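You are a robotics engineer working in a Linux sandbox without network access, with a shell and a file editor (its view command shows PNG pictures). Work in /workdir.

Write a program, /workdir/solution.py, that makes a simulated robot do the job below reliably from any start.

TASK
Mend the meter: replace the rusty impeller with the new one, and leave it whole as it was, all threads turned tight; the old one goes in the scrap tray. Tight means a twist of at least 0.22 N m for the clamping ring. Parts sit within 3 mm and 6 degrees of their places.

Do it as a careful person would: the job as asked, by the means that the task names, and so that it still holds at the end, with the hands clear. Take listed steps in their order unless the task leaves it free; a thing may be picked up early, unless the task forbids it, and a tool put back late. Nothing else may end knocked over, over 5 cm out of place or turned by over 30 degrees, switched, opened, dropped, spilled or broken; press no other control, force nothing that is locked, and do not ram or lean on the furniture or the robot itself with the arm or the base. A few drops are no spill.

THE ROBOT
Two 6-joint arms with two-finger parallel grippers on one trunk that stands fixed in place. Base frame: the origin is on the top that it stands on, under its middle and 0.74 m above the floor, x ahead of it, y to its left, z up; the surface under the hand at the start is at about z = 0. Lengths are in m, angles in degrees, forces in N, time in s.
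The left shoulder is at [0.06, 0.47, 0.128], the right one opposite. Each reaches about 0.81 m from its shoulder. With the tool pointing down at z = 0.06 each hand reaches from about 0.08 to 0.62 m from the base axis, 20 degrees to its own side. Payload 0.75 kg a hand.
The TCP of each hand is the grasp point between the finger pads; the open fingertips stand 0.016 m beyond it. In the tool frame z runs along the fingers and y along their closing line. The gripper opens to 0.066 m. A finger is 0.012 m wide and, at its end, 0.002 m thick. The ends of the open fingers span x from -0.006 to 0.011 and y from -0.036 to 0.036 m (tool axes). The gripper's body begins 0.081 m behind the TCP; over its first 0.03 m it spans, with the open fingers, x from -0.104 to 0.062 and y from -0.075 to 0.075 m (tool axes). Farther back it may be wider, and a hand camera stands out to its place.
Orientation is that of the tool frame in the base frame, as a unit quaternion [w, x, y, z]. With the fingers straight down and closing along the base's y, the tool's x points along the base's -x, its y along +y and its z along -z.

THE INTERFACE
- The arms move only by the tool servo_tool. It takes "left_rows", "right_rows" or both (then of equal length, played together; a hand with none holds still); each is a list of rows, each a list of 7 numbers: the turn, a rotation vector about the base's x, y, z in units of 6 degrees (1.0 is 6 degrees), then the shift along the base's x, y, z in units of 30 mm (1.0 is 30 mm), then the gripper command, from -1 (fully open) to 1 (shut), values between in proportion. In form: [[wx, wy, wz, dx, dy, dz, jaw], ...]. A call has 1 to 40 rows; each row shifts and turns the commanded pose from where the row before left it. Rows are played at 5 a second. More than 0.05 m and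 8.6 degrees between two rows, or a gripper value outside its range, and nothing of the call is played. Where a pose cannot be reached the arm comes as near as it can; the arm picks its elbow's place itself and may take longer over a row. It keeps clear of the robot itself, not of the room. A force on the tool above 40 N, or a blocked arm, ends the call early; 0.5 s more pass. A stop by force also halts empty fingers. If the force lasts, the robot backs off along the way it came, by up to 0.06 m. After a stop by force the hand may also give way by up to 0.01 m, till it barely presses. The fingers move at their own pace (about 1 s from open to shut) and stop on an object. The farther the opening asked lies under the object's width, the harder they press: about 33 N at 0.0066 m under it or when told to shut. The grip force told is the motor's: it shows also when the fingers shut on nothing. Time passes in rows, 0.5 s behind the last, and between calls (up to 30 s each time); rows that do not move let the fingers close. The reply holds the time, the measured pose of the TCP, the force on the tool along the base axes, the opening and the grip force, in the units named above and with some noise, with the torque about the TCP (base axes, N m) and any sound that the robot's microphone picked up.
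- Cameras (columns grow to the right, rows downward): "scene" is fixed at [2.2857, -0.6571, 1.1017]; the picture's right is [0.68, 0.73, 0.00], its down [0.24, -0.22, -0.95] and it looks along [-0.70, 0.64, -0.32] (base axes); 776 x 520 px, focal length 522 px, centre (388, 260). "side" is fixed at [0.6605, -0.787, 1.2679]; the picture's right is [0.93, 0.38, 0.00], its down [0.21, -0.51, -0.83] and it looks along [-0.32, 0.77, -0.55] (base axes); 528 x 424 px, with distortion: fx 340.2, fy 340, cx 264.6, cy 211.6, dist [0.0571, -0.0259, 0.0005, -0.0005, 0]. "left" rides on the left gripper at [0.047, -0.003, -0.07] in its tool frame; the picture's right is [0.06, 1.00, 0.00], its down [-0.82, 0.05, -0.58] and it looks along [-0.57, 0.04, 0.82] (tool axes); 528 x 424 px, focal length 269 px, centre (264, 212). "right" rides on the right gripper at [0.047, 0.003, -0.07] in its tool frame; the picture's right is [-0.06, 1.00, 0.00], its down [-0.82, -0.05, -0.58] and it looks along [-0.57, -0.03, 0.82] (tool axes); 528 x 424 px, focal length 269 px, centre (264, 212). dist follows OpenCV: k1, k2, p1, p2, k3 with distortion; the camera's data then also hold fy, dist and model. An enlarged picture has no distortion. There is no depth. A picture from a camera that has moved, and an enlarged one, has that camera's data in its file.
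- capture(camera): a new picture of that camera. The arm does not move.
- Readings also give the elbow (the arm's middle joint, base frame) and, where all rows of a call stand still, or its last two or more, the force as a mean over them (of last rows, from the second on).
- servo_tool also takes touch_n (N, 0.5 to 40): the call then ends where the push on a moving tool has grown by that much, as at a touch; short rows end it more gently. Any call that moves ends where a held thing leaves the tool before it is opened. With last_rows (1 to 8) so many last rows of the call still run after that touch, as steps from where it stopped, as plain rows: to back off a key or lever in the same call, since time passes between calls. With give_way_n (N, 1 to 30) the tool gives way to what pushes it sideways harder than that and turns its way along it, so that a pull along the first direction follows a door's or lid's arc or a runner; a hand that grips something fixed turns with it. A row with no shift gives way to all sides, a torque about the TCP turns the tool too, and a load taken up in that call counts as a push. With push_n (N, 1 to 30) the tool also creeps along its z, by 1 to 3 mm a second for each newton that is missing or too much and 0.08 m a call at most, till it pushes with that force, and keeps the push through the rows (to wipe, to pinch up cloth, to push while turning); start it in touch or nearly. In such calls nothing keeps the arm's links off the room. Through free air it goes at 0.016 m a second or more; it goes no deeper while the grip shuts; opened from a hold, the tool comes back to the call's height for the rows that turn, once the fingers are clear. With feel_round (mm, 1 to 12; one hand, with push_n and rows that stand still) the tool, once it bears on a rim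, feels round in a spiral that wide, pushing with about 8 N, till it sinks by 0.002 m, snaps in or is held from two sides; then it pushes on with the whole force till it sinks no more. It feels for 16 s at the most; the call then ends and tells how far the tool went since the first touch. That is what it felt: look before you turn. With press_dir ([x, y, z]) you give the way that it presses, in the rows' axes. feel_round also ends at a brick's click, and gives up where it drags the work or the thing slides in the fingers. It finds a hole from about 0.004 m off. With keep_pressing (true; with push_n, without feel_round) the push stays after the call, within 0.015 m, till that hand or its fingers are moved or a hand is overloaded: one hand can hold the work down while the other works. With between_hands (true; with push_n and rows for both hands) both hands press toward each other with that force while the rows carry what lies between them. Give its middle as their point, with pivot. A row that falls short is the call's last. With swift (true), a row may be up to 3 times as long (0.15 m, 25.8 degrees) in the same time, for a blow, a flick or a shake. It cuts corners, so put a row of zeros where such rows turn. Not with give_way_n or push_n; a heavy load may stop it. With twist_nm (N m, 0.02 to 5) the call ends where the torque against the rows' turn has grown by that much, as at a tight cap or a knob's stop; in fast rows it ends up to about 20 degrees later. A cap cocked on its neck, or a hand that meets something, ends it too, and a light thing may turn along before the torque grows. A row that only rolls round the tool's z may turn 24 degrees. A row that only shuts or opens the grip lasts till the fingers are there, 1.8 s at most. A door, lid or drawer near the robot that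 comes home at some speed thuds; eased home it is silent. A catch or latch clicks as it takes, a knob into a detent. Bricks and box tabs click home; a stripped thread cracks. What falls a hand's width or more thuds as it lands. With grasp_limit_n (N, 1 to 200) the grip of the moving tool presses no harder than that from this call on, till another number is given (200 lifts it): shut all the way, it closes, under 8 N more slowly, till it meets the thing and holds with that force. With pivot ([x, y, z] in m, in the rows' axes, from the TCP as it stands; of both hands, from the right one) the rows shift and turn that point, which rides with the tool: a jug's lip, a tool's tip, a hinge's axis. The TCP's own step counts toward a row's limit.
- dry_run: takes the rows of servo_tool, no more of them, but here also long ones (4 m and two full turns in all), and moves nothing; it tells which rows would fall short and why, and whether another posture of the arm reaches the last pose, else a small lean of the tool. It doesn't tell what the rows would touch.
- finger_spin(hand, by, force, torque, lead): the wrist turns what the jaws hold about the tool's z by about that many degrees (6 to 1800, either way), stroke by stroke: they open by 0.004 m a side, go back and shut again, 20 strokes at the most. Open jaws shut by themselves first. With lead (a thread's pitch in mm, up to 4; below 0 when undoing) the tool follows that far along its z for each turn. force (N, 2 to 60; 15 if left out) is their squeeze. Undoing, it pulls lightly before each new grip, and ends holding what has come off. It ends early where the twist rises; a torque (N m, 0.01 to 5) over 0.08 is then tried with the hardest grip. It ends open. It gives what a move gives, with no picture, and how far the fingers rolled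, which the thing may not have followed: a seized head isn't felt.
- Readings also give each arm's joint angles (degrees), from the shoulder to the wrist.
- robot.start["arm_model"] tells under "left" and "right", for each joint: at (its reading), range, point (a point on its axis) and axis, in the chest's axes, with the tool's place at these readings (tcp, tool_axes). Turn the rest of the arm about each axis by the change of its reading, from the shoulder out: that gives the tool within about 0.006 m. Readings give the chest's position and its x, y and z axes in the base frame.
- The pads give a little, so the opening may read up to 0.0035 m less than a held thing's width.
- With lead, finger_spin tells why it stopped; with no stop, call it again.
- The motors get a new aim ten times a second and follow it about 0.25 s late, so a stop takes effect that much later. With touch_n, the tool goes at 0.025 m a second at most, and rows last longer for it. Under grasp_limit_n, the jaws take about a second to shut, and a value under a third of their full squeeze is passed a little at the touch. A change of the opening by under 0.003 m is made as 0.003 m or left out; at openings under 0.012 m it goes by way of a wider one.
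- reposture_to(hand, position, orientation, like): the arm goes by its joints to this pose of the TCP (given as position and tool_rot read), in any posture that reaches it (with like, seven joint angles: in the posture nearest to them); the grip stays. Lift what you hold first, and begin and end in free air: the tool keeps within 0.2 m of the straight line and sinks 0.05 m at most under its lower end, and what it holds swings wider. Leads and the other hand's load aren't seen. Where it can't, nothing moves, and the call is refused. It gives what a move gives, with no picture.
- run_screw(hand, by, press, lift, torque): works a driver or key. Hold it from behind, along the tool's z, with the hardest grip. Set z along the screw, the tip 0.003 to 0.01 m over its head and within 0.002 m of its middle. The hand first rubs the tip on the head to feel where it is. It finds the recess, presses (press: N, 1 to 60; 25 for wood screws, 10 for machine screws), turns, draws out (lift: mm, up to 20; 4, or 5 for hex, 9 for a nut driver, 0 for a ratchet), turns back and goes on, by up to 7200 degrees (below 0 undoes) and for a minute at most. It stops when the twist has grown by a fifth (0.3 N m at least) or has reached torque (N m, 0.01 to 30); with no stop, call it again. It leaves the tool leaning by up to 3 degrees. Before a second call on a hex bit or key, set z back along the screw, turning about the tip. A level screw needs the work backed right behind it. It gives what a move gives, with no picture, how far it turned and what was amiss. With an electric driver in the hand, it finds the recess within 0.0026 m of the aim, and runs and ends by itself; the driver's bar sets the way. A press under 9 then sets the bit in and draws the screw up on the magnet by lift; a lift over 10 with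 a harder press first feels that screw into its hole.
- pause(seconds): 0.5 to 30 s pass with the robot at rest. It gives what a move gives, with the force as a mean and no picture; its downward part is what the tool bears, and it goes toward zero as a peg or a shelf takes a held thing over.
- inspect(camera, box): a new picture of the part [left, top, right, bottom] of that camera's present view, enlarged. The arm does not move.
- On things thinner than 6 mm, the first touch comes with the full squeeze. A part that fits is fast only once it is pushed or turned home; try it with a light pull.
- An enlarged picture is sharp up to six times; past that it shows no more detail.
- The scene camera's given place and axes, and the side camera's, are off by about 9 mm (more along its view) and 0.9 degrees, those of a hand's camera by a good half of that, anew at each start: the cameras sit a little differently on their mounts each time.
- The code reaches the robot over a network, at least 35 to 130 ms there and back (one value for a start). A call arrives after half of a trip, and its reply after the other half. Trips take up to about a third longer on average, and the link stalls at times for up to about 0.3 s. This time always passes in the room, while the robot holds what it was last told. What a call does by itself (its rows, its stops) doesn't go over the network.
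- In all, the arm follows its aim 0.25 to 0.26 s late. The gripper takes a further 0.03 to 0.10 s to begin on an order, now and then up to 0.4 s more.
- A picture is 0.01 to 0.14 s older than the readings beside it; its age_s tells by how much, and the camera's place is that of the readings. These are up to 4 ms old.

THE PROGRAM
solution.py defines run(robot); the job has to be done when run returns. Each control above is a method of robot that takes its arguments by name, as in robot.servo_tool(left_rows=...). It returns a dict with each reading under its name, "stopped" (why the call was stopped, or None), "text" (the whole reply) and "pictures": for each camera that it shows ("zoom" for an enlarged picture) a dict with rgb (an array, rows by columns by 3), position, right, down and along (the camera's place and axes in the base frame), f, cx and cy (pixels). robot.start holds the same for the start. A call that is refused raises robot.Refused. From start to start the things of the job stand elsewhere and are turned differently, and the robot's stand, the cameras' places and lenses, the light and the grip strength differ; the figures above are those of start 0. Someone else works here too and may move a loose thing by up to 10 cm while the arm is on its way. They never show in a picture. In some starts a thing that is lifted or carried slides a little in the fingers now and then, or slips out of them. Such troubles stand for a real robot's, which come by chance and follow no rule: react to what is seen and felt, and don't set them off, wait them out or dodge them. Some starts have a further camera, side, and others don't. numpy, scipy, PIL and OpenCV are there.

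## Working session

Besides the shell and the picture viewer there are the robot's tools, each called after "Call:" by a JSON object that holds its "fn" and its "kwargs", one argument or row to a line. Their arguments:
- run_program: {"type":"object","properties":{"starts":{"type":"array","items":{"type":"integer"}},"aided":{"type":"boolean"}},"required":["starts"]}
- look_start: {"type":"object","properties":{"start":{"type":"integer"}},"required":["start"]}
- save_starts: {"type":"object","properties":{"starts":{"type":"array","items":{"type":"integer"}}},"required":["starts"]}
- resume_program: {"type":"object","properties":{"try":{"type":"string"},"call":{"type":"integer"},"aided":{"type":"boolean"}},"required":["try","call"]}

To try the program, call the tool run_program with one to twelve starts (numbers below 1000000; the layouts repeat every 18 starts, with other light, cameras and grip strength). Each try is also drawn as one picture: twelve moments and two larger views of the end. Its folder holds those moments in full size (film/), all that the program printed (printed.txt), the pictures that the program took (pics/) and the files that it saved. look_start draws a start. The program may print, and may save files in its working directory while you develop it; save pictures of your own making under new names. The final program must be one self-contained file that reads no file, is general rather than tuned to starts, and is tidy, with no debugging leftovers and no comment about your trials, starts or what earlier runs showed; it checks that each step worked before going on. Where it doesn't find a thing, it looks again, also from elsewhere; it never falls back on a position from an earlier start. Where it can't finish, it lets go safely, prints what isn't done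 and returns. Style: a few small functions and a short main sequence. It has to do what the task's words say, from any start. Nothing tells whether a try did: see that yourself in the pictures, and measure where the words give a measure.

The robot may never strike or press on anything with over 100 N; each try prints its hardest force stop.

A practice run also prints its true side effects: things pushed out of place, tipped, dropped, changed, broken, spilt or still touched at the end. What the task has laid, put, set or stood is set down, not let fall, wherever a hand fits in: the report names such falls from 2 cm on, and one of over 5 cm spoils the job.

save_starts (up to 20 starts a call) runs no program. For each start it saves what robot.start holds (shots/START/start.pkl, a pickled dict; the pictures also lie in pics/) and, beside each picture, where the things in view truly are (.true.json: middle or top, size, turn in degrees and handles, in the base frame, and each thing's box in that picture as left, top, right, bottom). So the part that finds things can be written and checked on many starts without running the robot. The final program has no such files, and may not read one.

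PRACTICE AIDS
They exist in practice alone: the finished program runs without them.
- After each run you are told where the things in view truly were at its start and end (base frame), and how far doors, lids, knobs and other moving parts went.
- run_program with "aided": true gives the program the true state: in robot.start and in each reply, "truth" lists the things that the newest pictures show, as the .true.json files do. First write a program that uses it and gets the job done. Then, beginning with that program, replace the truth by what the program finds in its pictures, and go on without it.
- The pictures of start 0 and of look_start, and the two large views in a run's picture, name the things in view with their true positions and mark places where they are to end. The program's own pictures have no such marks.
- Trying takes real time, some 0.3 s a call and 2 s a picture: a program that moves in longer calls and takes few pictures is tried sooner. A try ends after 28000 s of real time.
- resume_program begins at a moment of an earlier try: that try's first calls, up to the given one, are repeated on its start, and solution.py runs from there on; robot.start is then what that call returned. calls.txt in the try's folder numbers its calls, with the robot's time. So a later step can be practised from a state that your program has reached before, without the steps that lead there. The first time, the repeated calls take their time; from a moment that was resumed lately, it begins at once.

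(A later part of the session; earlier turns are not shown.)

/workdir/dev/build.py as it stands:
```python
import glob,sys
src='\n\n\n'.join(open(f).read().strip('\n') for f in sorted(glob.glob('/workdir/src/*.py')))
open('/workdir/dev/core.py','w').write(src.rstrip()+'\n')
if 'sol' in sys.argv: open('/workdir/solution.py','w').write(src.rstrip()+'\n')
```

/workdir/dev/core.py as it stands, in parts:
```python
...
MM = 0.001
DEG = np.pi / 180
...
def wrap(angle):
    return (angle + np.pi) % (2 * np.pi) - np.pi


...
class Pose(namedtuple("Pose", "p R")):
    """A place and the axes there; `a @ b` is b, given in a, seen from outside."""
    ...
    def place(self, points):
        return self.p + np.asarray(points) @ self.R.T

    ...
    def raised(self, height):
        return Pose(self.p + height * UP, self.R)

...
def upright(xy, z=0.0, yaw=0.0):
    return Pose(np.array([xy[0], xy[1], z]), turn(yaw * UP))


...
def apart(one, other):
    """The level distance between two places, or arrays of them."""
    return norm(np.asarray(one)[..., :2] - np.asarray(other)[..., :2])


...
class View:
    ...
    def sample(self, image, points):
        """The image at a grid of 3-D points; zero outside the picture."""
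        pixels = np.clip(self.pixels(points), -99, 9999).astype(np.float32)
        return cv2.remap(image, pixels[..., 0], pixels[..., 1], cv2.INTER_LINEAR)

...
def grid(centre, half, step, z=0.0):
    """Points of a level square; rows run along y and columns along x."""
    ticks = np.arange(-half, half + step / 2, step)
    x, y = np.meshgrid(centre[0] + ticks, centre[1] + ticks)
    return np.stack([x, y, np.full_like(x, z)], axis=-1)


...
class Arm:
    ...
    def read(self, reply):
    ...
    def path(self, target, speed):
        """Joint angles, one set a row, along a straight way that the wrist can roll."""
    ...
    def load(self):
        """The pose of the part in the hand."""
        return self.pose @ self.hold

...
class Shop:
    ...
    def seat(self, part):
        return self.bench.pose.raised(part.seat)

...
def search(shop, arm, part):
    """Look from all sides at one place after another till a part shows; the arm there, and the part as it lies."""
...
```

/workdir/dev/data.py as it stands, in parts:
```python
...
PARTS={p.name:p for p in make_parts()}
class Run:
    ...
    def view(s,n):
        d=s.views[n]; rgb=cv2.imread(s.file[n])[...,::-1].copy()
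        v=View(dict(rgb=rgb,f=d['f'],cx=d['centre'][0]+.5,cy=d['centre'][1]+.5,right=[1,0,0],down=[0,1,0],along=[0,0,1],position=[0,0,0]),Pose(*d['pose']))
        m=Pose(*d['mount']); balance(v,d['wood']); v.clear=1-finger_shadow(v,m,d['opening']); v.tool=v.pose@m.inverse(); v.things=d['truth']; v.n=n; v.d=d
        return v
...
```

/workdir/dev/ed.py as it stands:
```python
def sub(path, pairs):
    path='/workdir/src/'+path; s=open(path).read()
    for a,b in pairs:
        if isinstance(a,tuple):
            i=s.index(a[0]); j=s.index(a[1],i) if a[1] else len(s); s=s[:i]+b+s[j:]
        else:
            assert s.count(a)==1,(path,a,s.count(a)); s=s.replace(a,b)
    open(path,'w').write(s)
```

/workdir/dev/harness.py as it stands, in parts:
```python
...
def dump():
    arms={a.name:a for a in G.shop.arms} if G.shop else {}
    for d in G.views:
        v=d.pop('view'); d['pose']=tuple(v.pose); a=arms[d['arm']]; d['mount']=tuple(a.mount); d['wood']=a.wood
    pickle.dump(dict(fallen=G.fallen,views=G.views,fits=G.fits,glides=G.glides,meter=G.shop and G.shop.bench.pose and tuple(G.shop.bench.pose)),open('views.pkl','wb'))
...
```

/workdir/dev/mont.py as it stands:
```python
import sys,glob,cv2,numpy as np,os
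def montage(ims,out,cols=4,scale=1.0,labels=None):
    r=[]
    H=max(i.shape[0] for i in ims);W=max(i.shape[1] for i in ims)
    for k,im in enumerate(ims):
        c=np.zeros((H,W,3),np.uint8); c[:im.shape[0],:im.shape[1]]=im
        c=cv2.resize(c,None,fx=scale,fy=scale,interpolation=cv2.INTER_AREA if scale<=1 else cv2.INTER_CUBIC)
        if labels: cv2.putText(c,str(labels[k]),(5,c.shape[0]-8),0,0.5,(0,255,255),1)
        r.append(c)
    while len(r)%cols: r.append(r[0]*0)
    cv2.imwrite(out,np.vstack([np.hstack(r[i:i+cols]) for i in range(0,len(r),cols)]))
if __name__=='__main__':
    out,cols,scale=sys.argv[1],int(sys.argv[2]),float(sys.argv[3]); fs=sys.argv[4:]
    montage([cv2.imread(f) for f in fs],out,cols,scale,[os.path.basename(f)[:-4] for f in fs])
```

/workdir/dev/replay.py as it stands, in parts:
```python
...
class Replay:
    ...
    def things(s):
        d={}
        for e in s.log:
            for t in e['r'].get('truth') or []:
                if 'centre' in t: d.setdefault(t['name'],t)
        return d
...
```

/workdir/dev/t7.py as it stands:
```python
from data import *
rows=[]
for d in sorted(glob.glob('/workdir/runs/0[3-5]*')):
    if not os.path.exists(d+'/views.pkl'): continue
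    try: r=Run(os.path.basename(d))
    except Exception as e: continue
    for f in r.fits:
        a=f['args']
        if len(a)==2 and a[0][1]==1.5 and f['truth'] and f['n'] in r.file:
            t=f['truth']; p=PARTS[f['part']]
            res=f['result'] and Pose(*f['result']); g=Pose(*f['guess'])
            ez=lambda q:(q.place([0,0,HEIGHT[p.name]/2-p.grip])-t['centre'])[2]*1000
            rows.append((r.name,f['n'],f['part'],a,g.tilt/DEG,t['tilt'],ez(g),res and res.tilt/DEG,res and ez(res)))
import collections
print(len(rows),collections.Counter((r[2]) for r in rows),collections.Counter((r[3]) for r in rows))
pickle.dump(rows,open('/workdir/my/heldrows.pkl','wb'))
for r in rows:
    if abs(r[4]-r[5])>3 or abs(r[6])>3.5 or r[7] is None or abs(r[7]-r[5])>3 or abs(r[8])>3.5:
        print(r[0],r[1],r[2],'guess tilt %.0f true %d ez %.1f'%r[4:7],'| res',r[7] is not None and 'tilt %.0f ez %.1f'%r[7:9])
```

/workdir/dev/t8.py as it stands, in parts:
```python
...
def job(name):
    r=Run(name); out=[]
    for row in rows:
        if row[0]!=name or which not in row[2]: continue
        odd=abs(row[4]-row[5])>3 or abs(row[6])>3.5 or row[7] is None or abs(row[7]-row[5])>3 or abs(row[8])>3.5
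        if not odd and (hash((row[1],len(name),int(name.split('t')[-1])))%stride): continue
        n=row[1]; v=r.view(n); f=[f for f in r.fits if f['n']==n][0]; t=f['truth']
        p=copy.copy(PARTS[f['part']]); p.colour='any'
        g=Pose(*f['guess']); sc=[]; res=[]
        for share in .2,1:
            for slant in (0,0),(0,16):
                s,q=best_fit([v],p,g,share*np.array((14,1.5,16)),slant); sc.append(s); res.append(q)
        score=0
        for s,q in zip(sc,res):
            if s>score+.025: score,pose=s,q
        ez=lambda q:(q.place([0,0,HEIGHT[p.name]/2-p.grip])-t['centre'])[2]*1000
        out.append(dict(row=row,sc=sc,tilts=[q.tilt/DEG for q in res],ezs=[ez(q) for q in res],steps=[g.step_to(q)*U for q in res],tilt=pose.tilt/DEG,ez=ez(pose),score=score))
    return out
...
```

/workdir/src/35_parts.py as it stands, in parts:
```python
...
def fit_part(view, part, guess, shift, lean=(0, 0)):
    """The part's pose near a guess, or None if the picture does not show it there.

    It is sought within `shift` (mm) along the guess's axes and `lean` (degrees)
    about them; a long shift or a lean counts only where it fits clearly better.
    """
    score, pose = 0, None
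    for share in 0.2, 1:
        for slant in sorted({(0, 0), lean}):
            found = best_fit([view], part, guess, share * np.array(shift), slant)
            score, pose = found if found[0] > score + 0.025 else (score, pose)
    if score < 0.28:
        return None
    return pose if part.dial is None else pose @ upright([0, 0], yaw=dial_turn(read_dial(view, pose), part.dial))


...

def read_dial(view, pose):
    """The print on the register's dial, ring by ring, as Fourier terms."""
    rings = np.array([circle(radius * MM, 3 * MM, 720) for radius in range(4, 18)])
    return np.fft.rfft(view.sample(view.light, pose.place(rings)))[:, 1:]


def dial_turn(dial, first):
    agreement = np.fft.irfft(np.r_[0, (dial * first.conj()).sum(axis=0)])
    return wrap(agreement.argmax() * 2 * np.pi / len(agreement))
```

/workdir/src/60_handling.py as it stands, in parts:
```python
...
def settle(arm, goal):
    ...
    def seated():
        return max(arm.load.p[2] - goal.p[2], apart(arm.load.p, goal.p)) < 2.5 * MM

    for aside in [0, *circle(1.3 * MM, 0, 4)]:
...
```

```bash
cd /workdir/dev && cat > t11.py <<'E'
import re,glob,os,numpy as np,collections,pickle
D=collections.defaultdict(list)
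for d in sorted(glob.glob('/workdir/runs/0[345]*')):
    if not os.path.exists(d+'/log.txt'): continue
    L=open(d+'/log.txt').read().split('\n'); step=''; goal=None
    for i,l in enumerate(L):
        w=l.split()
        if len(w)>3 and w[2] in('lay_aside','scrap','refit'): step=' '.join(w[2:4])
        m=re.search(r' settle \w+ \(\[ *\S+ +\S+ +(\S+) *\]',l)
        if m:
            goal=float(m[1]); z=re.search(r'p\[ *\S+ +\S+ +(\S+) *\]',L[i-1]); D[step].append(float(z[1])-goal)
        elif goal and re.search('let_go|screw_on|snap_on|XX',l): goal=None
        elif goal and ' push ' in l: D[step].append(float(re.search(r'p\[ *\S+ +\S+ +(\S+) *\]',l)[1])-goal)
for k,v in D.items(): print(k,len(v),sorted(collections.Counter(np.round(v).astype(int).tolist()).items()))
for w in 'newimp rusty ring plate hood register'.split():
    o=[x for x in pickle.load(open(f'/workdir/my/held_{w}.pkl','rb')) if not x['row'][0].startswith('050') and abs(x['row'][6])<2.5 and x['row'][5]<3]
    print(w,len(o),'guess ez',np.percentile([x['row'][6] for x in o],[5,50,95]).round(1),'old',np.percentile([x['row'][8] for x in o if x['row'][8] is not None],[5,50,95]).round(1),'any',np.percentile([x['ez'] for x in o],[5,50,95]).round(1),'any long',np.percentile([x['ezs'][2] for x in o],[5,50,95]).round(1))
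E
python3 t11.py
```

```text
refit new 166 [(-5, 1), (-4, 1), (-3, 5), (-2, 33), (-1, 54), (0, 35), (1, 6), (2, 1), (14, 1), (15, 2), (16, 1), (20, 2), (21, 2), (22, 4), (23, 3), (24, 5), (25, 2), (26, 4), (28, 4)]
refit plate 124 [(-4, 3), (-3, 2), (-2, 30), (-1, 56), (0, 30), (1, 1), (2, 1), (6, 1)]
refit ring 136 [(-2, 1), (-1, 4), (0, 23), (1, 61), (2, 32), (3, 3), (4, 9), (5, 3)]
refit register 120 [(-2, 25), (-1, 51), (0, 35), (1, 5), (2, 1), (3, 1), (14, 1), (18, 1)]
refit hood 121 [(-2, 6), (-1, 26), (0, 48), (1, 24), (2, 8), (3, 3), (4, 1), (7, 2), (18, 1), (30, 2)]
newimp 196 guess ez [-1.4 -0.1  1.4] old [-1.3  0.4  2. ] any [-1.   0.6  1.9] any long [-1.2  0.8  2.4]
rusty 110 guess ez [-1.7 -0.3  1. ] old [-1.7 -0.2  2. ] any [-1.6  0.   1.6] any long [-1.8  0.2  1.9]
ring 118 guess ez [-1.9 -0.4  0.6] old [-1.3 -0.5  0.4] any [-1.3 -0.5  0.4] any long [-1.4 -0.5  0.4]
plate 97 guess ez [-1.4 -0.4  1.1] old [-1.7 -0.3  1.3] any [-1.8 -0.4  0.6] any long [-1.9 -0.5  0.7]
hood 95 guess ez [-1.2 -0.5  0.4] old [-1.3 -0.6  0.2] any [-1.3 -0.6  0.2] any long [-1.3 -0.6  0.2]
register 96 guess ez [-1.  -0.1  2. ] old [-0.8 -0.   1.7] any [-0.8 -0.1  0.6] any long [-0.8 -0.1  0.6]
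```

```bash
cd /workdir/dev && python3 - <<'E'
from ed import *
sub('35_parts.py',[('''about them; a long shift or a lean counts only where it fits clearly better.''','''about them. A long shift, one along its own axis or a lean counts only where it
    fits clearly better.'''),('''    for share in 0.2, 1:''','''    for share in (0.2, 0.2, 0), 1:'''),('share * np.array(shift)','np.multiply(share, shift)')])
sub('60_handling.py',[('''        return max(arm.load.p[2] - goal.p[2], apart(arm.load.p, goal.p)) < 2.5 * MM
''','''        return max(arm.load.p[2] - goal.p[2], apart(arm.load.p, goal.p)) < (5 if arm.part.vaned else 2.5) * MM
''')])
E
cd .. && python3 dev/build.py && cd dev && python3 t7.py >/dev/null && sed -i 's/for share in .2,1:/for share in (.2,.2,0),1:/; s/share\*np.array((14,1.5,16))/np.multiply(share,(14,1.5,16))/; s/if row\[0\]!=name or/if row[0]!=name or name.startswith("050") or name=="035_start115" or/' t8.py && (python3 t8.py 'new imp' 2; python3 t8.py 'rusty' 6;python3 t8.py ring 12; python3 t8.py plate 12; python3 t8.py hood 12;python3 t8.py register 12) 2>&1 | cut -c1-150
```

```text
158 [0.3429 0.3735 0.4268 0.4917]
('055_start167', 286, 'new impeller') true 22 got 22 ez 3.7 [0.12 0.43 0.52 0.52] [22.  1. 22. 23.] [-10. -11.   4.  -1.]
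('055_start167', 302, 'new impeller') true 31 got 30 ez 4.3 [0.1  0.38 0.42 0.48] [21.  1. 21. 30.] [-9. -9.  9.  4.]
('055_start167', 319, 'new impeller') true 25 got 23 ez 4.4 [0.05 0.4  0.53 0.55] [23.  1. 23. 25.] [-1. -2.  4.  3.]
('055_start167', 327, 'new impeller') true 39 got 5 ez -7.7 [0.1  0.38 0.36 0.51] [22.  1. 22.  5.] [-7. -8.  7. -8.]
('055_start167', 331, 'new impeller') true 39 got 27 ez 8.4 [0.11 0.38 0.35 0.42] [21.  0. 21. 27.] [-9. -9.  6.  8.]
('055_start167', 335, 'new impeller') true 37 got 35 ez 7.0 [0.06 0.4  0.33 0.43] [21.  1. 21. 35.] [-11. -11.   6.   7.]
('055_start173', 292, 'new impeller') true 7 got 9 ez 5.0 [0.27 0.4  0.43 0.45] [9. 5. 9. 7.] [5. 5. 5. 0.]
('055_start173', 296, 'new impeller') true 3 got 4 ez 5.3 [0.32 0.47 0.39 0.49] [9. 4. 9. 2.] [6. 5. 9. 3.]
('055_start173', 308, 'new impeller') true 2 got 27 ez -1.0 [0.3  0.38 0.34 0.43] [ 6. 26.  6. 27.] [ 4.  6. -9. -1.]
('057_start194', 249, 'new impeller') true 0 got 11 ez 3.4 [0.31 0.36 0.34 0.35] [ 2. 11.  2.  8.] [ 3.  3.  3. 10.]
('057_start194', 252, 'new impeller') true 10 got 10 ez 3.6 [0.37 0.45 0.38 0.45] [ 8. 10.  8. 11.] [3. 4. 3. 1.]
('057_start194', 255, 'new impeller') true 4 got 25 ez 5.4 [0.33 0.45 0.33 0.42] [ 3. 25.  3. 24.] [ 3.  5.  3. -1.]
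('057_start194', 259, 'new impeller') true 1 got 0 ez 4.1 [0.12 0.34 0.18 0.34] [22.  0. 22.  5.] [ 5.  4. -2. -4.]
('057_start203', 304, 'new impeller') true 9 got 28 ez 3.3 [0.32 0.47 0.32 0.5 ] [ 5. 26.  5. 28.] [3. 5. 2. 3.]
51 [0.4655 0.4722 0.4807 0.5631]
('035_start201', 206, 'rusty impeller') true 1 got 1 ez -5.5 [0.6 0.6 0.6 0.6] [1. 1. 1. 1.] [-6. -6. -5. -5.]
('035_start201', 208, 'rusty impeller') true 0 got 0 ez -4.1 [0.61 0.61 0.62 0.62] [0. 0. 0. 1.] [-4. -4. -3. -3.]
('053_start438', 460, 'rusty impeller') true 0 got 0 ez -3.9 [0.56 0.58 0.59 0.58] [0. 1. 0. 0.] [-4. -4. -1. -2.]
56 [0.3827 0.3937 0.4112 0.5172]
45 [0.4395 0.452  0.4753 0.5595]
44 [0.6259 0.6426 0.6778 0.7111]
46 [0.4813 0.4913 0.5108 0.5833]
```

Call:
{"fn": "run_program", "kwargs": {
  "starts": [194,203,204,205,206,207,208,209,210,211,212,213],
  "aided": true
}}

```text
start 194: the program ran to its end; ended at 685 s after 445 calls; force stops 0; side effects: none; picture: runs/058_start194/film.png
truly, at the start (base frame, m): new impeller middle [0.136, -0.109, 0.025], turned -7.0 degrees; meter register middle [0.11, -0.244, 0.087], turned -45.0 degrees; meter hood middle [0.11, -0.244, 0.077], turned -45.0 degrees; scrap top [0.368, -0.184, 0.004], turned -45.0 degrees; scrap tray middle [0.368, -0.184, 0.015], turned -45.0 degrees
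truly, at the end (base frame, m): new impeller middle [0.11, -0.243, 0.053], turned -6.0 degrees; meter register middle [0.11, -0.243, 0.087], turned -42.0 degrees; meter hood middle [0.11, -0.244, 0.077], turned -45.0 degrees; rusty impeller middle [0.367, -0.182, 0.029], turned -45.0 degrees; scrap top [0.368, -0.184, 0.004], turned -45.0 degrees; scrap tray middle [0.368, -0.184, 0.015], turned -45.0 degrees
The meter is mended.

start 203: the program ran to its end; ended at 754 s after 487 calls; force stops 0; side effects: none; picture: runs/058_start203/film.png
truly, at the start (base frame, m): new impeller middle [0.067, -0.067, 0.025], turned 90.0 degrees; meter register middle [0.173, -0.103, 0.087], turned 45.0 degrees; meter hood middle [0.173, -0.103, 0.077], turned 45.0 degrees; scrap top [0.113, 0.156, 0.004], turned 45.0 degrees; scrap tray middle [0.113, 0.156, 0.015], turned 45.0 degrees
truly, at the end (base frame, m): new impeller middle [0.173, -0.101, 0.053], turned 90.0 degrees; meter register middle [0.174, -0.102, 0.087], turned 47.0 degrees; meter hood middle [0.173, -0.103, 0.077], turned 45.0 degrees; rusty impeller middle [0.115, 0.154, 0.029], turned 45.0 degrees; scrap top [0.113, 0.156, 0.004], turned 45.0 degrees
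The meter is mended.

start 204: the program ran to its end; ended at 770 s after 479 calls; force stops 0; side effects: none; picture: runs/058_start204/film.png
truly, at the start (base frame, m): new impeller middle [0.124, -0.029, 0.025], turned 13.0 degrees; meter hood middle [0.245, 0.05, 0.077], turned 90.0 degrees; scrap tray middle [0.02, 0.19, 0.015], turned 90.0 degrees
truly, at the end (base frame, m): new impeller middle [0.246, 0.049, 0.053], turned 14.0 degrees; meter register middle [0.245, 0.05, 0.087], turned 88.0 degrees; meter hood middle [0.245, 0.05, 0.077], turned 89.0 degrees
Trying again: the ring is not where it was
The meter is mended.

start 205: the program ran to its end; ended at 703 s after 453 calls; force stops 0; side effects: none; picture: runs/058_start205/film.png
truly, at the start (base frame, m): new impeller middle [0.141, -0.071, 0.025], turned 142.0 degrees; meter register middle [0.245, 0.0, 0.087], turned 90.0 degrees; meter hood middle [0.245, 0.0, 0.077], turned 90.0 degrees; scrap top [0.02, 0.14, 0.004], turned 90.0 degrees; scrap tray middle [0.02, 0.14, 0.015], turned 90.0 degrees
truly, at the end (base frame, m): new impeller middle [0.245, 0.001, 0.053], turned 141.0 degrees; meter register middle [0.245, 0.0, 0.087], turned 92.0 degrees; meter hood middle [0.245, 0.0, 0.077], turned 91.0 degrees; rusty impeller middle [0.013, 0.14, 0.029], turned 90.0 degrees; scrap top [0.02, 0.14, 0.004], turned 90.0 degrees
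The meter is mended.

start 206: the program ran to its end; ended at 689 s after 450 calls; force stops 0; side effects: none; picture: runs/058_start206/film.png
truly, at the start (base frame, m): new impeller middle [0.146, -0.039, 0.025], turned -76.0 degrees; meter register middle [0.18, -0.244, 0.087], turned -45.0 degrees; meter hood middle [0.18, -0.244, 0.077], turned -45.0 degrees; scrap top [0.438, -0.184, 0.004], turned -45.0 degrees; scrap tray middle [0.438, -0.184, 0.015], turned -45.0 degrees
truly, at the end (base frame, m): new impeller middle [0.18, -0.245, 0.053], turned -76.0 degrees; meter register middle [0.181, -0.244, 0.087], turned -45.0 degrees; meter hood middle [0.18, -0.244, 0.077], turned -45.0 degrees; rusty impeller middle [0.443, -0.187, 0.029], turned -45.0 degrees; scrap top [0.438, -0.184, 0.004], turned -45.0 degrees; scrap tray middle [0.438, -0.184, 0.015], turned -45.0 degrees
The meter is mended.

start 207: the program ran to its end; ended at 712 s after 444 calls; force stops 0; side effects: none; picture: runs/058_start207/film.png
truly, at the start (base frame, m): new impeller middle [0.025, -0.224, 0.025], turned -89.0 degrees; meter register middle [0.245, 0.0, 0.087], turned 90.0 degrees; meter hood middle [0.245, 0.0, 0.077], turned 90.0 degrees; scrap top [0.02, 0.14, 0.004], turned 90.0 degrees; scrap tray middle [0.02, 0.14, 0.015], turned 90.0 degrees
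truly, at the end (base frame, m): new impeller middle [0.245, -0.001, 0.053], turned -88.0 degrees; meter register middle [0.246, -0.001, 0.087], turned 87.0 degrees; meter hood middle [0.245, 0.0, 0.077], turned 90.0 degrees; rusty impeller middle [0.012, 0.142, 0.029], turned 90.0 degrees; scrap top [0.02, 0.14, 0.004], turned 90.0 degrees
The meter is mended.

start 208: the program ran to its end; ended at 675 s after 442 calls; force stops 0; side effects: none; picture: runs/058_start208/film.png
truly, at the start (base frame, m): new impeller middle [0.366, 0.035, 0.025], turned -153.0 degrees; meter register middle [0.245, 0.05, 0.087], turned 90.0 degrees; meter hood middle [0.245, 0.05, 0.077], turned 90.0 degrees; scrap top [0.02, 0.19, 0.004], turned 90.0 degrees; scrap tray middle [0.02, 0.19, 0.015], turned 90.0 degrees
truly, at the end (base frame, m): meter register middle [0.245, 0.05, 0.087], turned 87.0 degrees; meter hood middle [0.245, 0.05, 0.077], turned 90.0 degrees; rusty impeller middle [0.011, 0.19, 0.029], turned 90.0 degrees; scrap top [0.02, 0.19, 0.004], turned 90.0 degrees
The meter is mended.

start 209: the program ran to its end; ended at 766 s after 495 calls; force stops 0; side effects: none; picture: runs/058_start209/film.png
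truly, at the start (base frame, m): new impeller middle [0.117, 0.008, 0.025], turned 20.0 degrees; meter register middle [0.173, -0.103, 0.087], turned 45.0 degrees; meter hood middle [0.173, -0.103, 0.077], turned 45.0 degrees; scrap top [0.113, 0.156, 0.004], turned 45.0 degrees
truly, at the end (base frame, m): meter register middle [0.173, -0.103, 0.087], turned 47.0 degrees; meter hood middle [0.173, -0.103, 0.077], turned 45.0 degrees; rusty impeller middle [0.116, 0.155, 0.029], turned 44.0 degrees; scrap top [0.113, 0.156, 0.004], turned 45.0 degrees
The meter is mended.

start 210: the program ran to its end; ended at 717 s after 445 calls; force stops 0; side effects: none; picture: runs/058_start210/film.png
truly, at the start (base frame, m): new impeller middle [0.126, -0.04, 0.025], turned 89.0 degrees; meter register middle [0.18, -0.244, 0.087], turned -45.0 degrees; meter hood middle [0.18, -0.244, 0.077], turned -45.0 degrees; scrap top [0.438, -0.184, 0.004], turned -45.0 degrees; scrap tray middle [0.438, -0.184, 0.015], turned -45.0 degrees
truly, at the end (base frame, m): new impeller middle [0.181, -0.244, 0.053], turned 89.0 degrees; meter register middle [0.181, -0.244, 0.087], turned -45.0 degrees; meter hood middle [0.18, -0.244, 0.077], turned -44.0 degrees; rusty impeller middle [0.441, -0.185, 0.029], turned -45.0 degrees; scrap top [0.438, -0.184, 0.004], turned -45.0 degrees; scrap tray middle [0.438, -0.184, 0.015], turned -45.0 degrees
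The meter is mended.

start 211: the program ran to its end; ended at 710 s after 442 calls; force stops 0; side effects: none; picture: runs/058_start211/film.png
truly, at the start (base frame, m): new impeller middle [0.31, 0.193, 0.025], turned -112.0 degrees; meter register middle [0.18, 0.244, 0.087], turned -135.0 degrees; meter hood middle [0.18, 0.244, 0.077], turned -135.0 degrees; scrap top [0.24, -0.014, 0.004], turned -135.0 degrees
truly, at the end (base frame, m): new impeller middle [0.18, 0.243, 0.053], turned -112.0 degrees; meter register middle [0.18, 0.243, 0.087], turned -134.0 degrees; meter hood middle [0.18, 0.244, 0.077], turned -135.0 degrees; rusty impeller middle [0.242, -0.013, 0.029], turned -135.0 degrees; scrap top [0.24, -0.014, 0.004], turned -135.0 degrees
The meter is mended.

start 212: the program ran to its end; ended at 767 s after 489 calls; force stops 0; side effects: none; picture: runs/058_start212/film.png
truly, at the start (base frame, m): new impeller middle [0.136, -0.109, 0.025], turned -7.0 degrees; meter register middle [0.11, -0.244, 0.087], turned -45.0 degrees; meter hood middle [0.11, -0.244, 0.077], turned -45.0 degrees; scrap top [0.368, -0.184, 0.004], turned -45.0 degrees; scrap tray middle [0.368, -0.184, 0.015], turned -45.0 degrees
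truly, at the end (base frame, m): new impeller middle [0.111, -0.245, 0.053], turned -7.0 degrees; meter register middle [0.11, -0.244, 0.087], turned -43.0 degrees; meter hood middle [0.11, -0.244, 0.077], turned -43.0 degrees; rusty impeller middle [0.37, -0.183, 0.029], turned -45.0 degrees; scrap top [0.368, -0.184, 0.004], turned -45.0 degrees; scrap tray middle [0.368, -0.184, 0.015], turned -45.0 degrees
Trying again: stopped in row 4 (right hand): the held thing left the tool
The meter is mended.

start 213: the program ran to its end; ended at 808 s after 496 calls; force stops 0; side effects: none; picture: runs/058_start213/film.png
truly, at the start (base frame, m): new impeller middle [0.095, 0.03, 0.025], turned -147.0 degrees; meter register middle [0.245, 0.0, 0.087], turned 90.0 degrees; meter hood middle [0.245, 0.0, 0.077], turned 90.0 degrees; scrap tray middle [0.02, 0.14, 0.015], turned 90.0 degrees
truly, at the end (base frame, m): new impeller middle [0.245, -0.001, 0.053], turned -153.0 degrees; meter register middle [0.245, 0.001, 0.087], turned 91.0 degrees; meter hood middle [0.245, 0.0, 0.077], turned 90.0 degrees; rusty impeller middle [0.014, 0.14, 0.029], turned 86.0 degrees; scrap top [0.02, 0.14, 0.004], turned 90.0 degrees
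Trying again: stopped in row 1 (right hand): the held thing left the tool
The meter is mended.
```

```bash
cd /workdir && python3 dev/sm.py 058 | cut -c1-190; grep -h "FIT rusty" runs/058_start204/log.txt | sed 's/  */ /g' | cut -c1-170
```

```text
== 058_start194  cpu 87 rss 372
   slide refit new  248
   twist (0.13, 0.8) maxFz 24.8 unlocated 0
== 058_start203  cpu 97 rss 396
   slide refit new  290
   twist (0.2, 0.81) maxFz 15.0 unlocated 0
== 058_start204  cpu 118 rss 537
   refit ring |  293 438.7 NOFIT ring pic 293 [0.02 0.03] step ([356. 248.8 19. ] y-90 t0.0) TRUE [0.421, 0.234, 0.008] tilt 0
   refit ring |  293 438.7 XX Mishap the ring is not where it was
   twist (0.08, 0.57) maxFz 11.3 unlocated 0
== 058_start205  cpu 85 rss 388
   twist (0.15, 0.73) maxFz 9.8 unlocated 0
== 058_start206  cpu 90 rss 385
   twist (0.16, 0.74) maxFz 10.3 unlocated 0
== 058_start207  cpu 87 rss 377
   twist (0.16, 0.88) maxFz 9.5 unlocated 0
== 058_start208  cpu 88 rss 387
   twist (0.17, 0.95) maxFz 9.9 unlocated 0
== 058_start209  cpu 96 rss 407
   slide refit ring  363
   twist (0.09, 0.53) maxFz 12.0 unlocated 0
== 058_start210  cpu 85 rss 384
   twist (0.17, 0.73) maxFz 12.2 unlocated 0
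== 058_start211  cpu 91 rss 382
   twist (0.19, 0.66) maxFz 8.9 unlocated 0
== 058_start212  cpu 104 rss 393
   refit ring |  303 450.6 FIT ring pic 303 [0.35 0.48 0.45 0.52] step [-0.9 -1. -2. 3.1 -2.9 -0. ] err [-2.4 -0.7 -0.8] tilt 4.0/4 yaw -132/-75.0
   refit ring |  307 456.3 FIT ring pic 307 [0.43 0.57 0.48 0.56] step [-0. -0. 0. 3.1 -2.7 -0. ] err [-2.2 0.1 -0.7] tilt 0.3/0 yaw -132/-75.0
   slide refit ring  315
   refit register |  386 625.5 !! stopped in row 4 (right hand): the held thing left the tool; the commanded pose is now the measured one | heard None
   refit register |  386 625.5 XX Mishap stopped in row 4 (right hand): the held thing left the tool
   twist (0.13, 0.6) maxFz 14.6 unlocated 0
== 058_start213  cpu 114 rss 491
   lay_aside ring |  151 259.6 !! stopped in row 1 (right hand): the held thing left the tool; the commanded pose is now the measured one | heard None
   lay_aside ring |  151 259.6 XX Mishap stopped in row 1 (right hand): the held thing left the tool
   refit plate |  326 524.2 FIT plate pic 326 [0.56 0.58 0.56 0.6 ] step [-0.9 -0.6 0. 2.2 -2.4 0. ] err [-1.8 -1.5 0. ] tilt 3.2/2 yaw 90/90.0
   twist (0.17, 0.83) maxFz 12.5 unlocated 0
 201 322.3 FIT rusty impeller pic 201 [0.59 0.59 0.59 0.59] step [-0.1 -0. 0. 0. 0. 0. ] err [-3.6 -5.5 -0.8] tilt 0.4/0 yaw -14/90.0
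 203 325.6 FIT rusty impeller pic 203 [0.6 0.6 0.61 0.61] step [ 0.1 -0. -0. 0. 0. 0. ] err [-3.7 -5.4 -0. ] tilt 0.4/0 yaw -14/90.0
 212 336.7 FIT rusty impeller pic 212 [0.44 0.44 0.44 0.44] step [-0.1 -0.2 0. 0. 0. 0. ] err [-3.3 -5.7 0. ] tilt 0.0/0 yaw 90/90.0
```

```bash
cd /workdir && cat > dev/t12.py <<'E'
import re,glob,os,numpy as np,sys
E={}
for d in sorted(glob.glob('/workdir/runs/05[5-9]*')+glob.glob('/workdir/runs/06*')):
    if not os.path.exists(d+'/log.txt'): continue
    T=open(d+'/log.txt').read()
    for part in 'register','hood','plate':
        f=re.findall(r'FIT %s pic (\d+).*yaw (\S+)/(\S+)'%part,T)
        if not f: continue
        m=re.search(r'survey \(\[.*?\] y(\S+) ',T); y0=float(m[1])
        w=lambda a,p=360:(a+p/2)%p-p/2
        # true start yaw is the meter's yaw rounded to 45
        t0=round(y0/45)*45; k=round(w(float(f[0][2])-t0)/180)*180
        e=w(float(f[-1][2])-t0-k); E.setdefault(part,[]).append(e)
        if abs(e)>=4: print(os.path.basename(d),part,'end err',e,' est-true:',[int(w(float(a)-float(b)+k)) for n,a,b in f],' true:',[int(w(float(b)-t0-k)) for n,a,b in f])
for k,v in E.items(): print(k,len(v),np.std(v).round(1),np.percentile(np.abs(v),[50,90,100]))
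E
python3 dev/t12.py
```

```text
055_start169 plate end err -9.0  est-true: [-30, -30, -1, -1, -1, -22, -21, 9]  true: [0, 1, 0, 0, 0, -9, -9, -9]
055_start176 register end err 166.0  est-true: [-171, -172, -171, -167, -168, -173, -175, -174, -172, -172, -175]  true: [-39, -39, -39, -36, -41, -42, -42, -42, -180, 172, 166]
056_start173 register end err 8.0  est-true: [-2, -2, -1, -3, 3, -7, -7, -3]  true: [0, 2, 3, 2, 2, -3, 7, 8]
056_start179 hood end err -9.0  est-true: [-131, -127, 9, 9, 9, -126, -126, 9]  true: [-4, -8, -8, -8, -8, -9, -9, -9]
056_start180 plate end err 7.0  est-true: [-14, -14, 0, 0, 0, -6, -7, -6]  true: [0, 0, 0, 0, 0, 6, 7, 7]
056_start184 plate end err 4.0  est-true: [-151, -151, 0, 0, -5, -5, -155, -155, -5]  true: [0, 0, 0, 0, 5, 5, 5, 5, 4]
056_start185 register end err 4.0  est-true: [-2, -2, 0, 0, 0, -2, -3, 0]  true: [0, 2, 3, 3, 3, 0, 3, 4]
057_start192 register end err 172.0  est-true: [-90, -175, -175, -174, -175, -174, -176, -178, -175, -172, -173, -175]  true: [50, 65, 65, 65, 65, 64, 64, 64, 64, 174, 172, 172]
057_start195 register end err 5.0  est-true: [-1, -1, 1, 1, 2, -5, -5, 1]  true: [0, 0, 1, 1, 1, 2, 5, 5]
register 48 33.7 [  2.    3.3 172. ]
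hood 48 1.6 [1. 2. 9.]
plate 48 1.8 [0. 1. 9.]
```

```bash
cd /workdir/dev && cat > t13.py <<'E'
from data import *
import re
S=[]
for d in sorted(glob.glob('/workdir/runs/05[5-8]*')):
    r=Run(os.path.basename(d)); T=open(d+'/log.txt').read()
    n0=int(re.search(r'take_hold \w+ register.*?look (\d+)',T,re.S)[1])
    v0=r.view(n0); t0=v0.things.get('register')
    if not t0: continue
    p=PARTS['register']; seat=Pose(*r.d['meter']).raised(p.seat)
    def patch(v,pose): return v.sample(v.light,pose.place(grid((0,0),.022,.00015,3*MM)))
    first=patch(v0,seat)
    for f in r.fits:
        if f['part']=='register' and f['result'] and f['truth'] and f['truth']['tilt']<5:
            pose=Pose(*f['result']); v=r.view(f['n'])
            want=wrap((f['truth']['yaw']-t0['yaw'])*DEG-(pose.yaw-seat.yaw))
            S.append((r.name,f['n'],len(f['args']),first,patch(v,pose),want))
pickle.dump(S,open('/workdir/my/dials.pkl','wb'))
e=np.array([s[5] for s in S])/DEG; print(len(S),e.std(),np.percentile(abs(e),[50,90,99,100]))
bad=sorted(S,key=lambda s:-abs(s[5]))[:6]
cv2.imwrite('/workdir/my/dials.png',np.vstack([np.hstack([np.clip(np.exp(s[k])*130,0,255)[::-1] for s in bad]) for k in (3,4)]))
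print([(s[0],s[1],s[2],round(s[5]/DEG)) for s in bad])
E
python3 t13.py
```

```text
393 2.2292994175902487 [ 0.8582  2.8085  8.08   12.8416]
[('055_start176', 226, 2, -13), ('055_start176', 228, 2, -12), ('055_start176', 175, 1, -9), ('055_start176', 215, 1, -9), ('055_start176', 210, 1, -8), ('057_start192', 570, 2, -8)][ WARN:0@7.819] global loadsave.cpp:1063 imwrite_ Unsupported depth image for selected encoder is fallbacked to CV_8U.
```

View /workdir/my/dials.png

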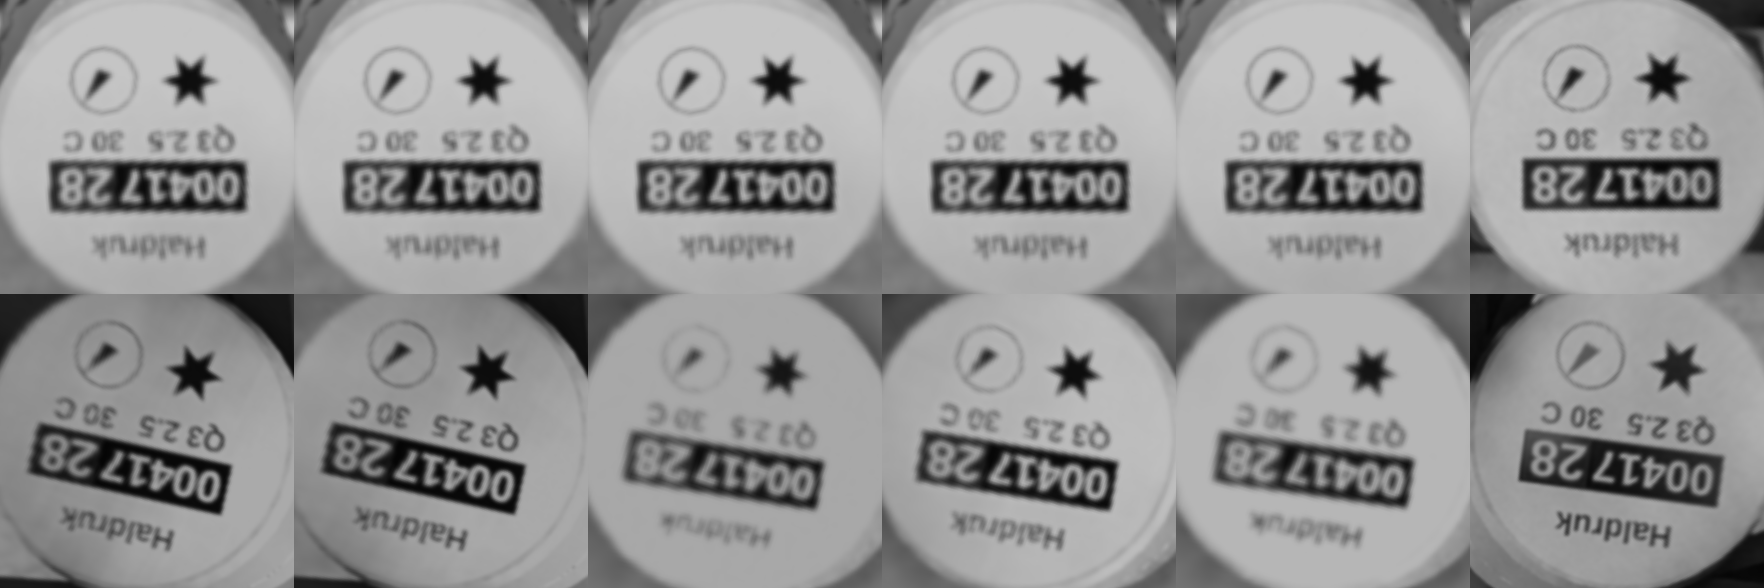

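```bash
cd /workdir/dev && python3 - <<'E'
from ed import *
s=open('../src/35_parts.py').read()
i=s.index('def read_dial')
s=s[:i]+'''def read_dial(view, pose, half=12 * MM):
    """The print on the register's dial, as a square picture in the axes of a pose."""
    return view.sample(view.light, pose.place(grid((0, 0), half, 0.3 * MM, 4 * MM))).astype(np.float32)


def turned_to_dial(view, pose, first):
    """The pose turned about its axis till the dial reads as it did at first."""
    def agreement(turned):
        return cv2.matchTemplate(read_dial(view, turned, 15 * MM), first, cv2.TM_CCOEFF_NORMED).max()

    return max((pose @ upright((0, 0), yaw=yaw * DEG) for yaw in range(360)), key=agreement)
'''
s=s.replace('pose @ upright([0, 0], yaw=dial_turn(read_dial(view, pose), part.dial))','turned_to_dial(view, pose, part.dial)')
open('../src/35_parts.py','w').write(s)
E
cd .. && python3 dev/build.py && cd dev && cat > t14.py <<'E'
from data import *
import re
S=[]; t=0
for d in sorted(glob.glob('/workdir/runs/05[5-8]*')):
    r=Run(os.path.basename(d)); T=open(d+'/log.txt').read()
    n0=int(re.search(r'take_hold \w+ register.*?look (\d+)',T,re.S)[1])
    v0=r.view(n0); t0=v0.things.get('register')
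    if not t0: continue
    p=PARTS['register']; seat=Pose(*r.d['meter']).raised(p.seat); first=read_dial(v0,seat)
    for f in r.fits:
        if f['part']=='register' and f['result'] and f['truth'] and f['truth']['tilt']<5:
            v=r.view(f['n']); a=time.time(); pose=turned_to_dial(v,Pose(*f['result'])@upright((0,0),yaw=1.0),first); t+=time.time()-a
            S.append((r.name,f['n'],len(f['args']),wrap((f['truth']['yaw']-t0['yaw'])*DEG-(pose.yaw-seat.yaw))/DEG))
e=np.array([s[3] for s in S]); print(len(S),e.std(),np.percentile(abs(e),[50,90,99,100]),t/len(S))
print(sorted(S,key=lambda s:-abs(s[3]))[:5])
E
python3 t14.py
```

```text
393 0.4854421761784815 [0.3651 0.8035 1.2137 1.5145] 0.3371773051244915
[('055_start173', 462, 2, np.float64(1.5145246953655942)), ('056_start167', 89, 2, np.float64(-1.268978847767845)), ('058_start210', 381, 1, np.float64(1.2508532850781668)), ('055_start168', 395, 2, np.float64(-1.2497510928197875)), ('058_start207', 393, 2, np.float64(-1.2105827263716045))]
```

Call:
{"fn": "run_program", "kwargs": {
  "starts": [176,214,215,216,217,218,219,220,221,222,223,224],
  "aided": true
}}

```text
start 176: the program ran to its end; ended at 785 s after 497 calls; force stops 0; side effects: none; picture: runs/059_start176/film.png
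truly, at the start (base frame, m): new impeller middle [0.136, -0.109, 0.025], turned -7.0 degrees; meter register middle [0.11, -0.244, 0.087], turned -45.0 degrees; meter hood middle [0.11, -0.244, 0.077], turned -45.0 degrees; scrap top [0.368, -0.184, 0.004], turned -45.0 degrees; scrap tray middle [0.368, -0.184, 0.015], turned -45.0 degrees
truly, at the end (base frame, m): new impeller middle [0.11, -0.244, 0.053], turned -7.0 degrees; meter register middle [0.109, -0.243, 0.087], turned -45.0 degrees; meter hood middle [0.11, -0.244, 0.077], turned -45.0 degrees; rusty impeller middle [0.367, -0.183, 0.029], turned -32.0 degrees; scrap top [0.368, -0.184, 0.004], turned -45.0 degrees; scrap tray middle [0.368, -0.184, 0.015], turned -45.0 degrees
Trying again: the fingers missed the ring
The meter is mended.

start 214: the program ran to its end; ended at 697 s after 448 calls; force stops 0; side effects: none; picture: runs/059_start214/film.png
truly, at the start (base frame, m): new impeller middle [0.039, -0.191, 0.025], turned 97.0 degrees; meter register middle [0.245, 0.0, 0.087], turned 90.0 degrees; meter hood middle [0.245, 0.0, 0.077], turned 90.0 degrees; scrap top [0.02, 0.14, 0.004], turned 90.0 degrees; scrap tray middle [0.02, 0.14, 0.015], turned 90.0 degrees
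truly, at the end (base frame, m): new impeller middle [0.246, 0.001, 0.053], turned 99.0 degrees; meter register middle [0.245, 0.0, 0.087], turned 94.0 degrees; meter hood middle [0.245, 0.0, 0.077], turned 88.0 degrees; rusty impeller middle [0.011, 0.143, 0.029], turned 90.0 degrees; scrap top [0.02, 0.14, 0.004], turned 90.0 degrees
The meter is mended.

start 215: the program ran to its end; ended at 684 s after 445 calls; force stops 0; side effects: none; picture: runs/059_start215/film.png
truly, at the start (base frame, m): new impeller middle [0.255, 0.152, 0.025], turned 21.0 degrees; meter register middle [0.11, 0.244, 0.087], turned -135.0 degrees; meter hood middle [0.11, 0.244, 0.077], turned -135.0 degrees; scrap top [0.17, -0.014, 0.004], turned -135.0 degrees
truly, at the end (base frame, m): new impeller middle [0.11, 0.244, 0.053], turned 21.0 degrees; meter register middle [0.109, 0.243, 0.087], turned -135.0 degrees; meter hood middle [0.11, 0.244, 0.077], turned -135.0 degrees; scrap top [0.17, -0.014, 0.004], turned -135.0 degrees
The meter is mended.

start 216: the program ran to its end; ended at 741 s after 453 calls; force stops 0; side effects: none; picture: runs/059_start216/film.png
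truly, at the start (base frame, m): new impeller middle [0.141, -0.167, 0.025], turned 99.0 degrees; meter register middle [0.245, 0.0, 0.087], turned 90.0 degrees; meter hood middle [0.245, 0.0, 0.077], turned 90.0 degrees; scrap top [0.02, 0.14, 0.004], turned 90.0 degrees; scrap tray middle [0.02, 0.14, 0.015], turned 90.0 degrees
truly, at the end (base frame, m): new impeller middle [0.244, 0.0, 0.053], turned 99.0 degrees; meter register middle [0.245, 0.0, 0.087], turned 90.0 degrees; meter hood middle [0.245, 0.0, 0.077], turned 90.0 degrees; rusty impeller middle [0.015, 0.141, 0.029], turned 91.0 degrees; scrap top [0.02, 0.14, 0.004], turned 90.0 degrees
The meter is mended.

start 217: the program ran to its end; ended at 739 s after 466 calls; force stops 0; side effects: none; picture: runs/059_start217/film.png
truly, at the start (base frame, m): new impeller middle [0.129, -0.061, 0.025], turned -60.0 degrees; meter register middle [0.245, 0.0, 0.087], turned 90.0 degrees; meter hood middle [0.245, 0.0, 0.077], turned 90.0 degrees; scrap top [0.02, 0.14, 0.004], turned 90.0 degrees; scrap tray middle [0.02, 0.14, 0.015], turned 90.0 degrees
truly, at the end (base frame, m): new impeller middle [0.246, 0.0, 0.053], turned -60.0 degrees; meter register middle [0.245, 0.0, 0.087], turned 90.0 degrees; meter hood middle [0.245, 0.0, 0.077], turned 91.0 degrees; rusty impeller middle [0.013, 0.14, 0.029], turned 90.0 degrees; scrap top [0.02, 0.14, 0.004], turned 90.0 degrees
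The meter is mended.

start 218: the program ran to its end; ended at 772 s after 502 calls; force stops 0; side effects: none; picture: runs/059_start218/film.png
truly, at the start (base frame, m): new impeller middle [0.15, -0.16, 0.025], turned 50.0 degrees; meter register middle [0.244, 0.032, 0.087], turned 135.0 degrees; meter hood middle [0.244, 0.032, 0.077], turned 135.0 degrees; scrap top [0.151, -0.028, 0.004], turned 135.0 degrees; scrap tray middle [0.151, -0.028, 0.015], turned 135.0 degrees
truly, at the end (base frame, m): meter register middle [0.244, 0.031, 0.087], turned 134.0 degrees; meter hood middle [0.244, 0.032, 0.077], turned 134.0 degrees; rusty impeller middle [0.149, -0.024, 0.029], turned 135.0 degrees; scrap top [0.151, -0.028, 0.004], turned 135.0 degrees
Trying again: the plate is not where it was
The meter is mended.

start 219: the program ran to its end; ended at 741 s after 458 calls; force stops 0; side effects: none; picture: runs/059_start219/film.png
truly, at the start (base frame, m): new impeller middle [0.149, -0.082, 0.025], turned 137.0 degrees; meter register middle [0.245, 0.0, 0.087], turned 90.0 degrees; meter hood middle [0.245, 0.0, 0.077], turned 90.0 degrees; scrap top [0.02, 0.14, 0.004], turned 90.0 degrees; scrap tray middle [0.02, 0.14, 0.015], turned 90.0 degrees
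truly, at the end (base frame, m): new impeller middle [0.244, 0.001, 0.053], turned 135.0 degrees; meter register middle [0.245, 0.001, 0.087], turned 90.0 degrees; meter hood middle [0.245, 0.0, 0.077], turned 91.0 degrees; rusty impeller middle [0.011, 0.144, 0.029], turned 90.0 degrees; scrap top [0.02, 0.14, 0.004], turned 90.0 degrees
The meter is mended.

start 220: the program ran to its end; ended at 690 s after 447 calls; force stops 0; side effects: none; picture: runs/059_start220/film.png
truly, at the start (base frame, m): new impeller middle [0.123, -0.055, 0.025], turned 176.0 degrees; meter register middle [0.245, 0.0, 0.087], turned 90.0 degrees; meter hood middle [0.245, 0.0, 0.077], turned 90.0 degrees; scrap top [0.02, 0.14, 0.004], turned 90.0 degrees; scrap tray middle [0.02, 0.14, 0.015], turned 90.0 degrees
truly, at the end (base frame, m): new impeller middle [0.245, 0.001, 0.053], turned 177.0 degrees; meter register middle [0.245, 0.0, 0.087], turned 90.0 degrees; meter hood middle [0.245, 0.0, 0.077], turned 90.0 degrees; rusty impeller middle [0.01, 0.141, 0.029], turned 89.0 degrees; scrap top [0.02, 0.14, 0.004], turned 90.0 degrees
The meter is mended.

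start 221: the program ran to its end; ended at 786 s after 488 calls; force stops 0; side effects: none; picture: runs/059_start221/film.png
truly, at the start (base frame, m): new impeller middle [0.067, -0.067, 0.025], turned 90.0 degrees; meter register middle [0.173, -0.103, 0.087], turned 45.0 degrees; meter hood middle [0.173, -0.103, 0.077], turned 45.0 degrees; scrap top [0.113, 0.156, 0.004], turned 45.0 degrees; scrap tray middle [0.113, 0.156, 0.015], turned 45.0 degrees
truly, at the end (base frame, m): new impeller middle [0.173, -0.101, 0.053], turned 89.0 degrees; meter register middle [0.174, -0.102, 0.087], turned 44.0 degrees; meter hood middle [0.173, -0.103, 0.077], turned 46.0 degrees; rusty impeller middle [0.115, 0.155, 0.029], turned 45.0 degrees; scrap top [0.113, 0.156, 0.004], turned 45.0 degrees
The meter is mended.

start 222: the program ran to its end; ended at 699 s after 447 calls; force stops 0; side effects: none; picture: runs/059_start222/film.png
truly, at the start (base frame, m): new impeller middle [0.124, -0.029, 0.025], turned 13.0 degrees; meter register middle [0.245, 0.05, 0.087], turned 90.0 degrees; meter hood middle [0.245, 0.05, 0.077], turned 90.0 degrees; scrap top [0.02, 0.19, 0.004], turned 90.0 degrees; scrap tray middle [0.02, 0.19, 0.015], turned 90.0 degrees
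truly, at the end (base frame, m): new impeller middle [0.246, 0.049, 0.053], turned 18.0 degrees; meter register middle [0.245, 0.05, 0.087], turned 90.0 degrees; meter hood middle [0.245, 0.05, 0.077], turned 89.0 degrees; rusty impeller middle [0.012, 0.194, 0.029], turned 87.0 degrees; scrap top [0.02, 0.19, 0.004], turned 90.0 degrees
The meter is mended.

start 223: the program ran to its end; ended at 738 s after 465 calls; force stops 0; side effects: none; picture: runs/059_start223/film.png
truly, at the start (base frame, m): new impeller middle [0.141, -0.071, 0.025], turned 142.0 degrees; meter register middle [0.245, 0.0, 0.087], turned 90.0 degrees; meter hood middle [0.245, 0.0, 0.077], turned 90.0 degrees; scrap top [0.02, 0.14, 0.004], turned 90.0 degrees; scrap tray middle [0.02, 0.14, 0.015], turned 90.0 degrees
truly, at the end (base frame, m): new impeller middle [0.245, 0.001, 0.053], turned 141.0 degrees; meter register middle [0.245, 0.001, 0.087], turned 90.0 degrees; meter hood middle [0.245, 0.0, 0.077], turned 91.0 degrees; rusty impeller middle [0.013, 0.14, 0.029], turned 90.0 degrees; scrap top [0.02, 0.14, 0.004], turned 90.0 degrees
The meter is mended.

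start 224: the program ran to its end; ended at 696 s after 444 calls; force stops 0; side effects: none; picture: runs/059_start224/film.png
truly, at the start (base frame, m): new impeller middle [0.146, -0.039, 0.025], turned -76.0 degrees; meter register middle [0.18, -0.244, 0.087], turned -45.0 degrees; meter hood middle [0.18, -0.244, 0.077], turned -45.0 degrees; scrap top [0.438, -0.184, 0.004], turned -45.0 degrees; scrap tray middle [0.438, -0.184, 0.015], turned -45.0 degrees
truly, at the end (base frame, m): new impeller middle [0.18, -0.244, 0.053], turned -76.0 degrees; meter register middle [0.18, -0.244, 0.087], turned -45.0 degrees; meter hood middle [0.18, -0.244, 0.077], turned -45.0 degrees; rusty impeller middle [0.444, -0.185, 0.029], turned -45.0 degrees; scrap top [0.438, -0.184, 0.004], turned -45.0 degrees; scrap tray middle [0.438, -0.184, 0.015], turned -45.0 degrees
The meter is mended.
```

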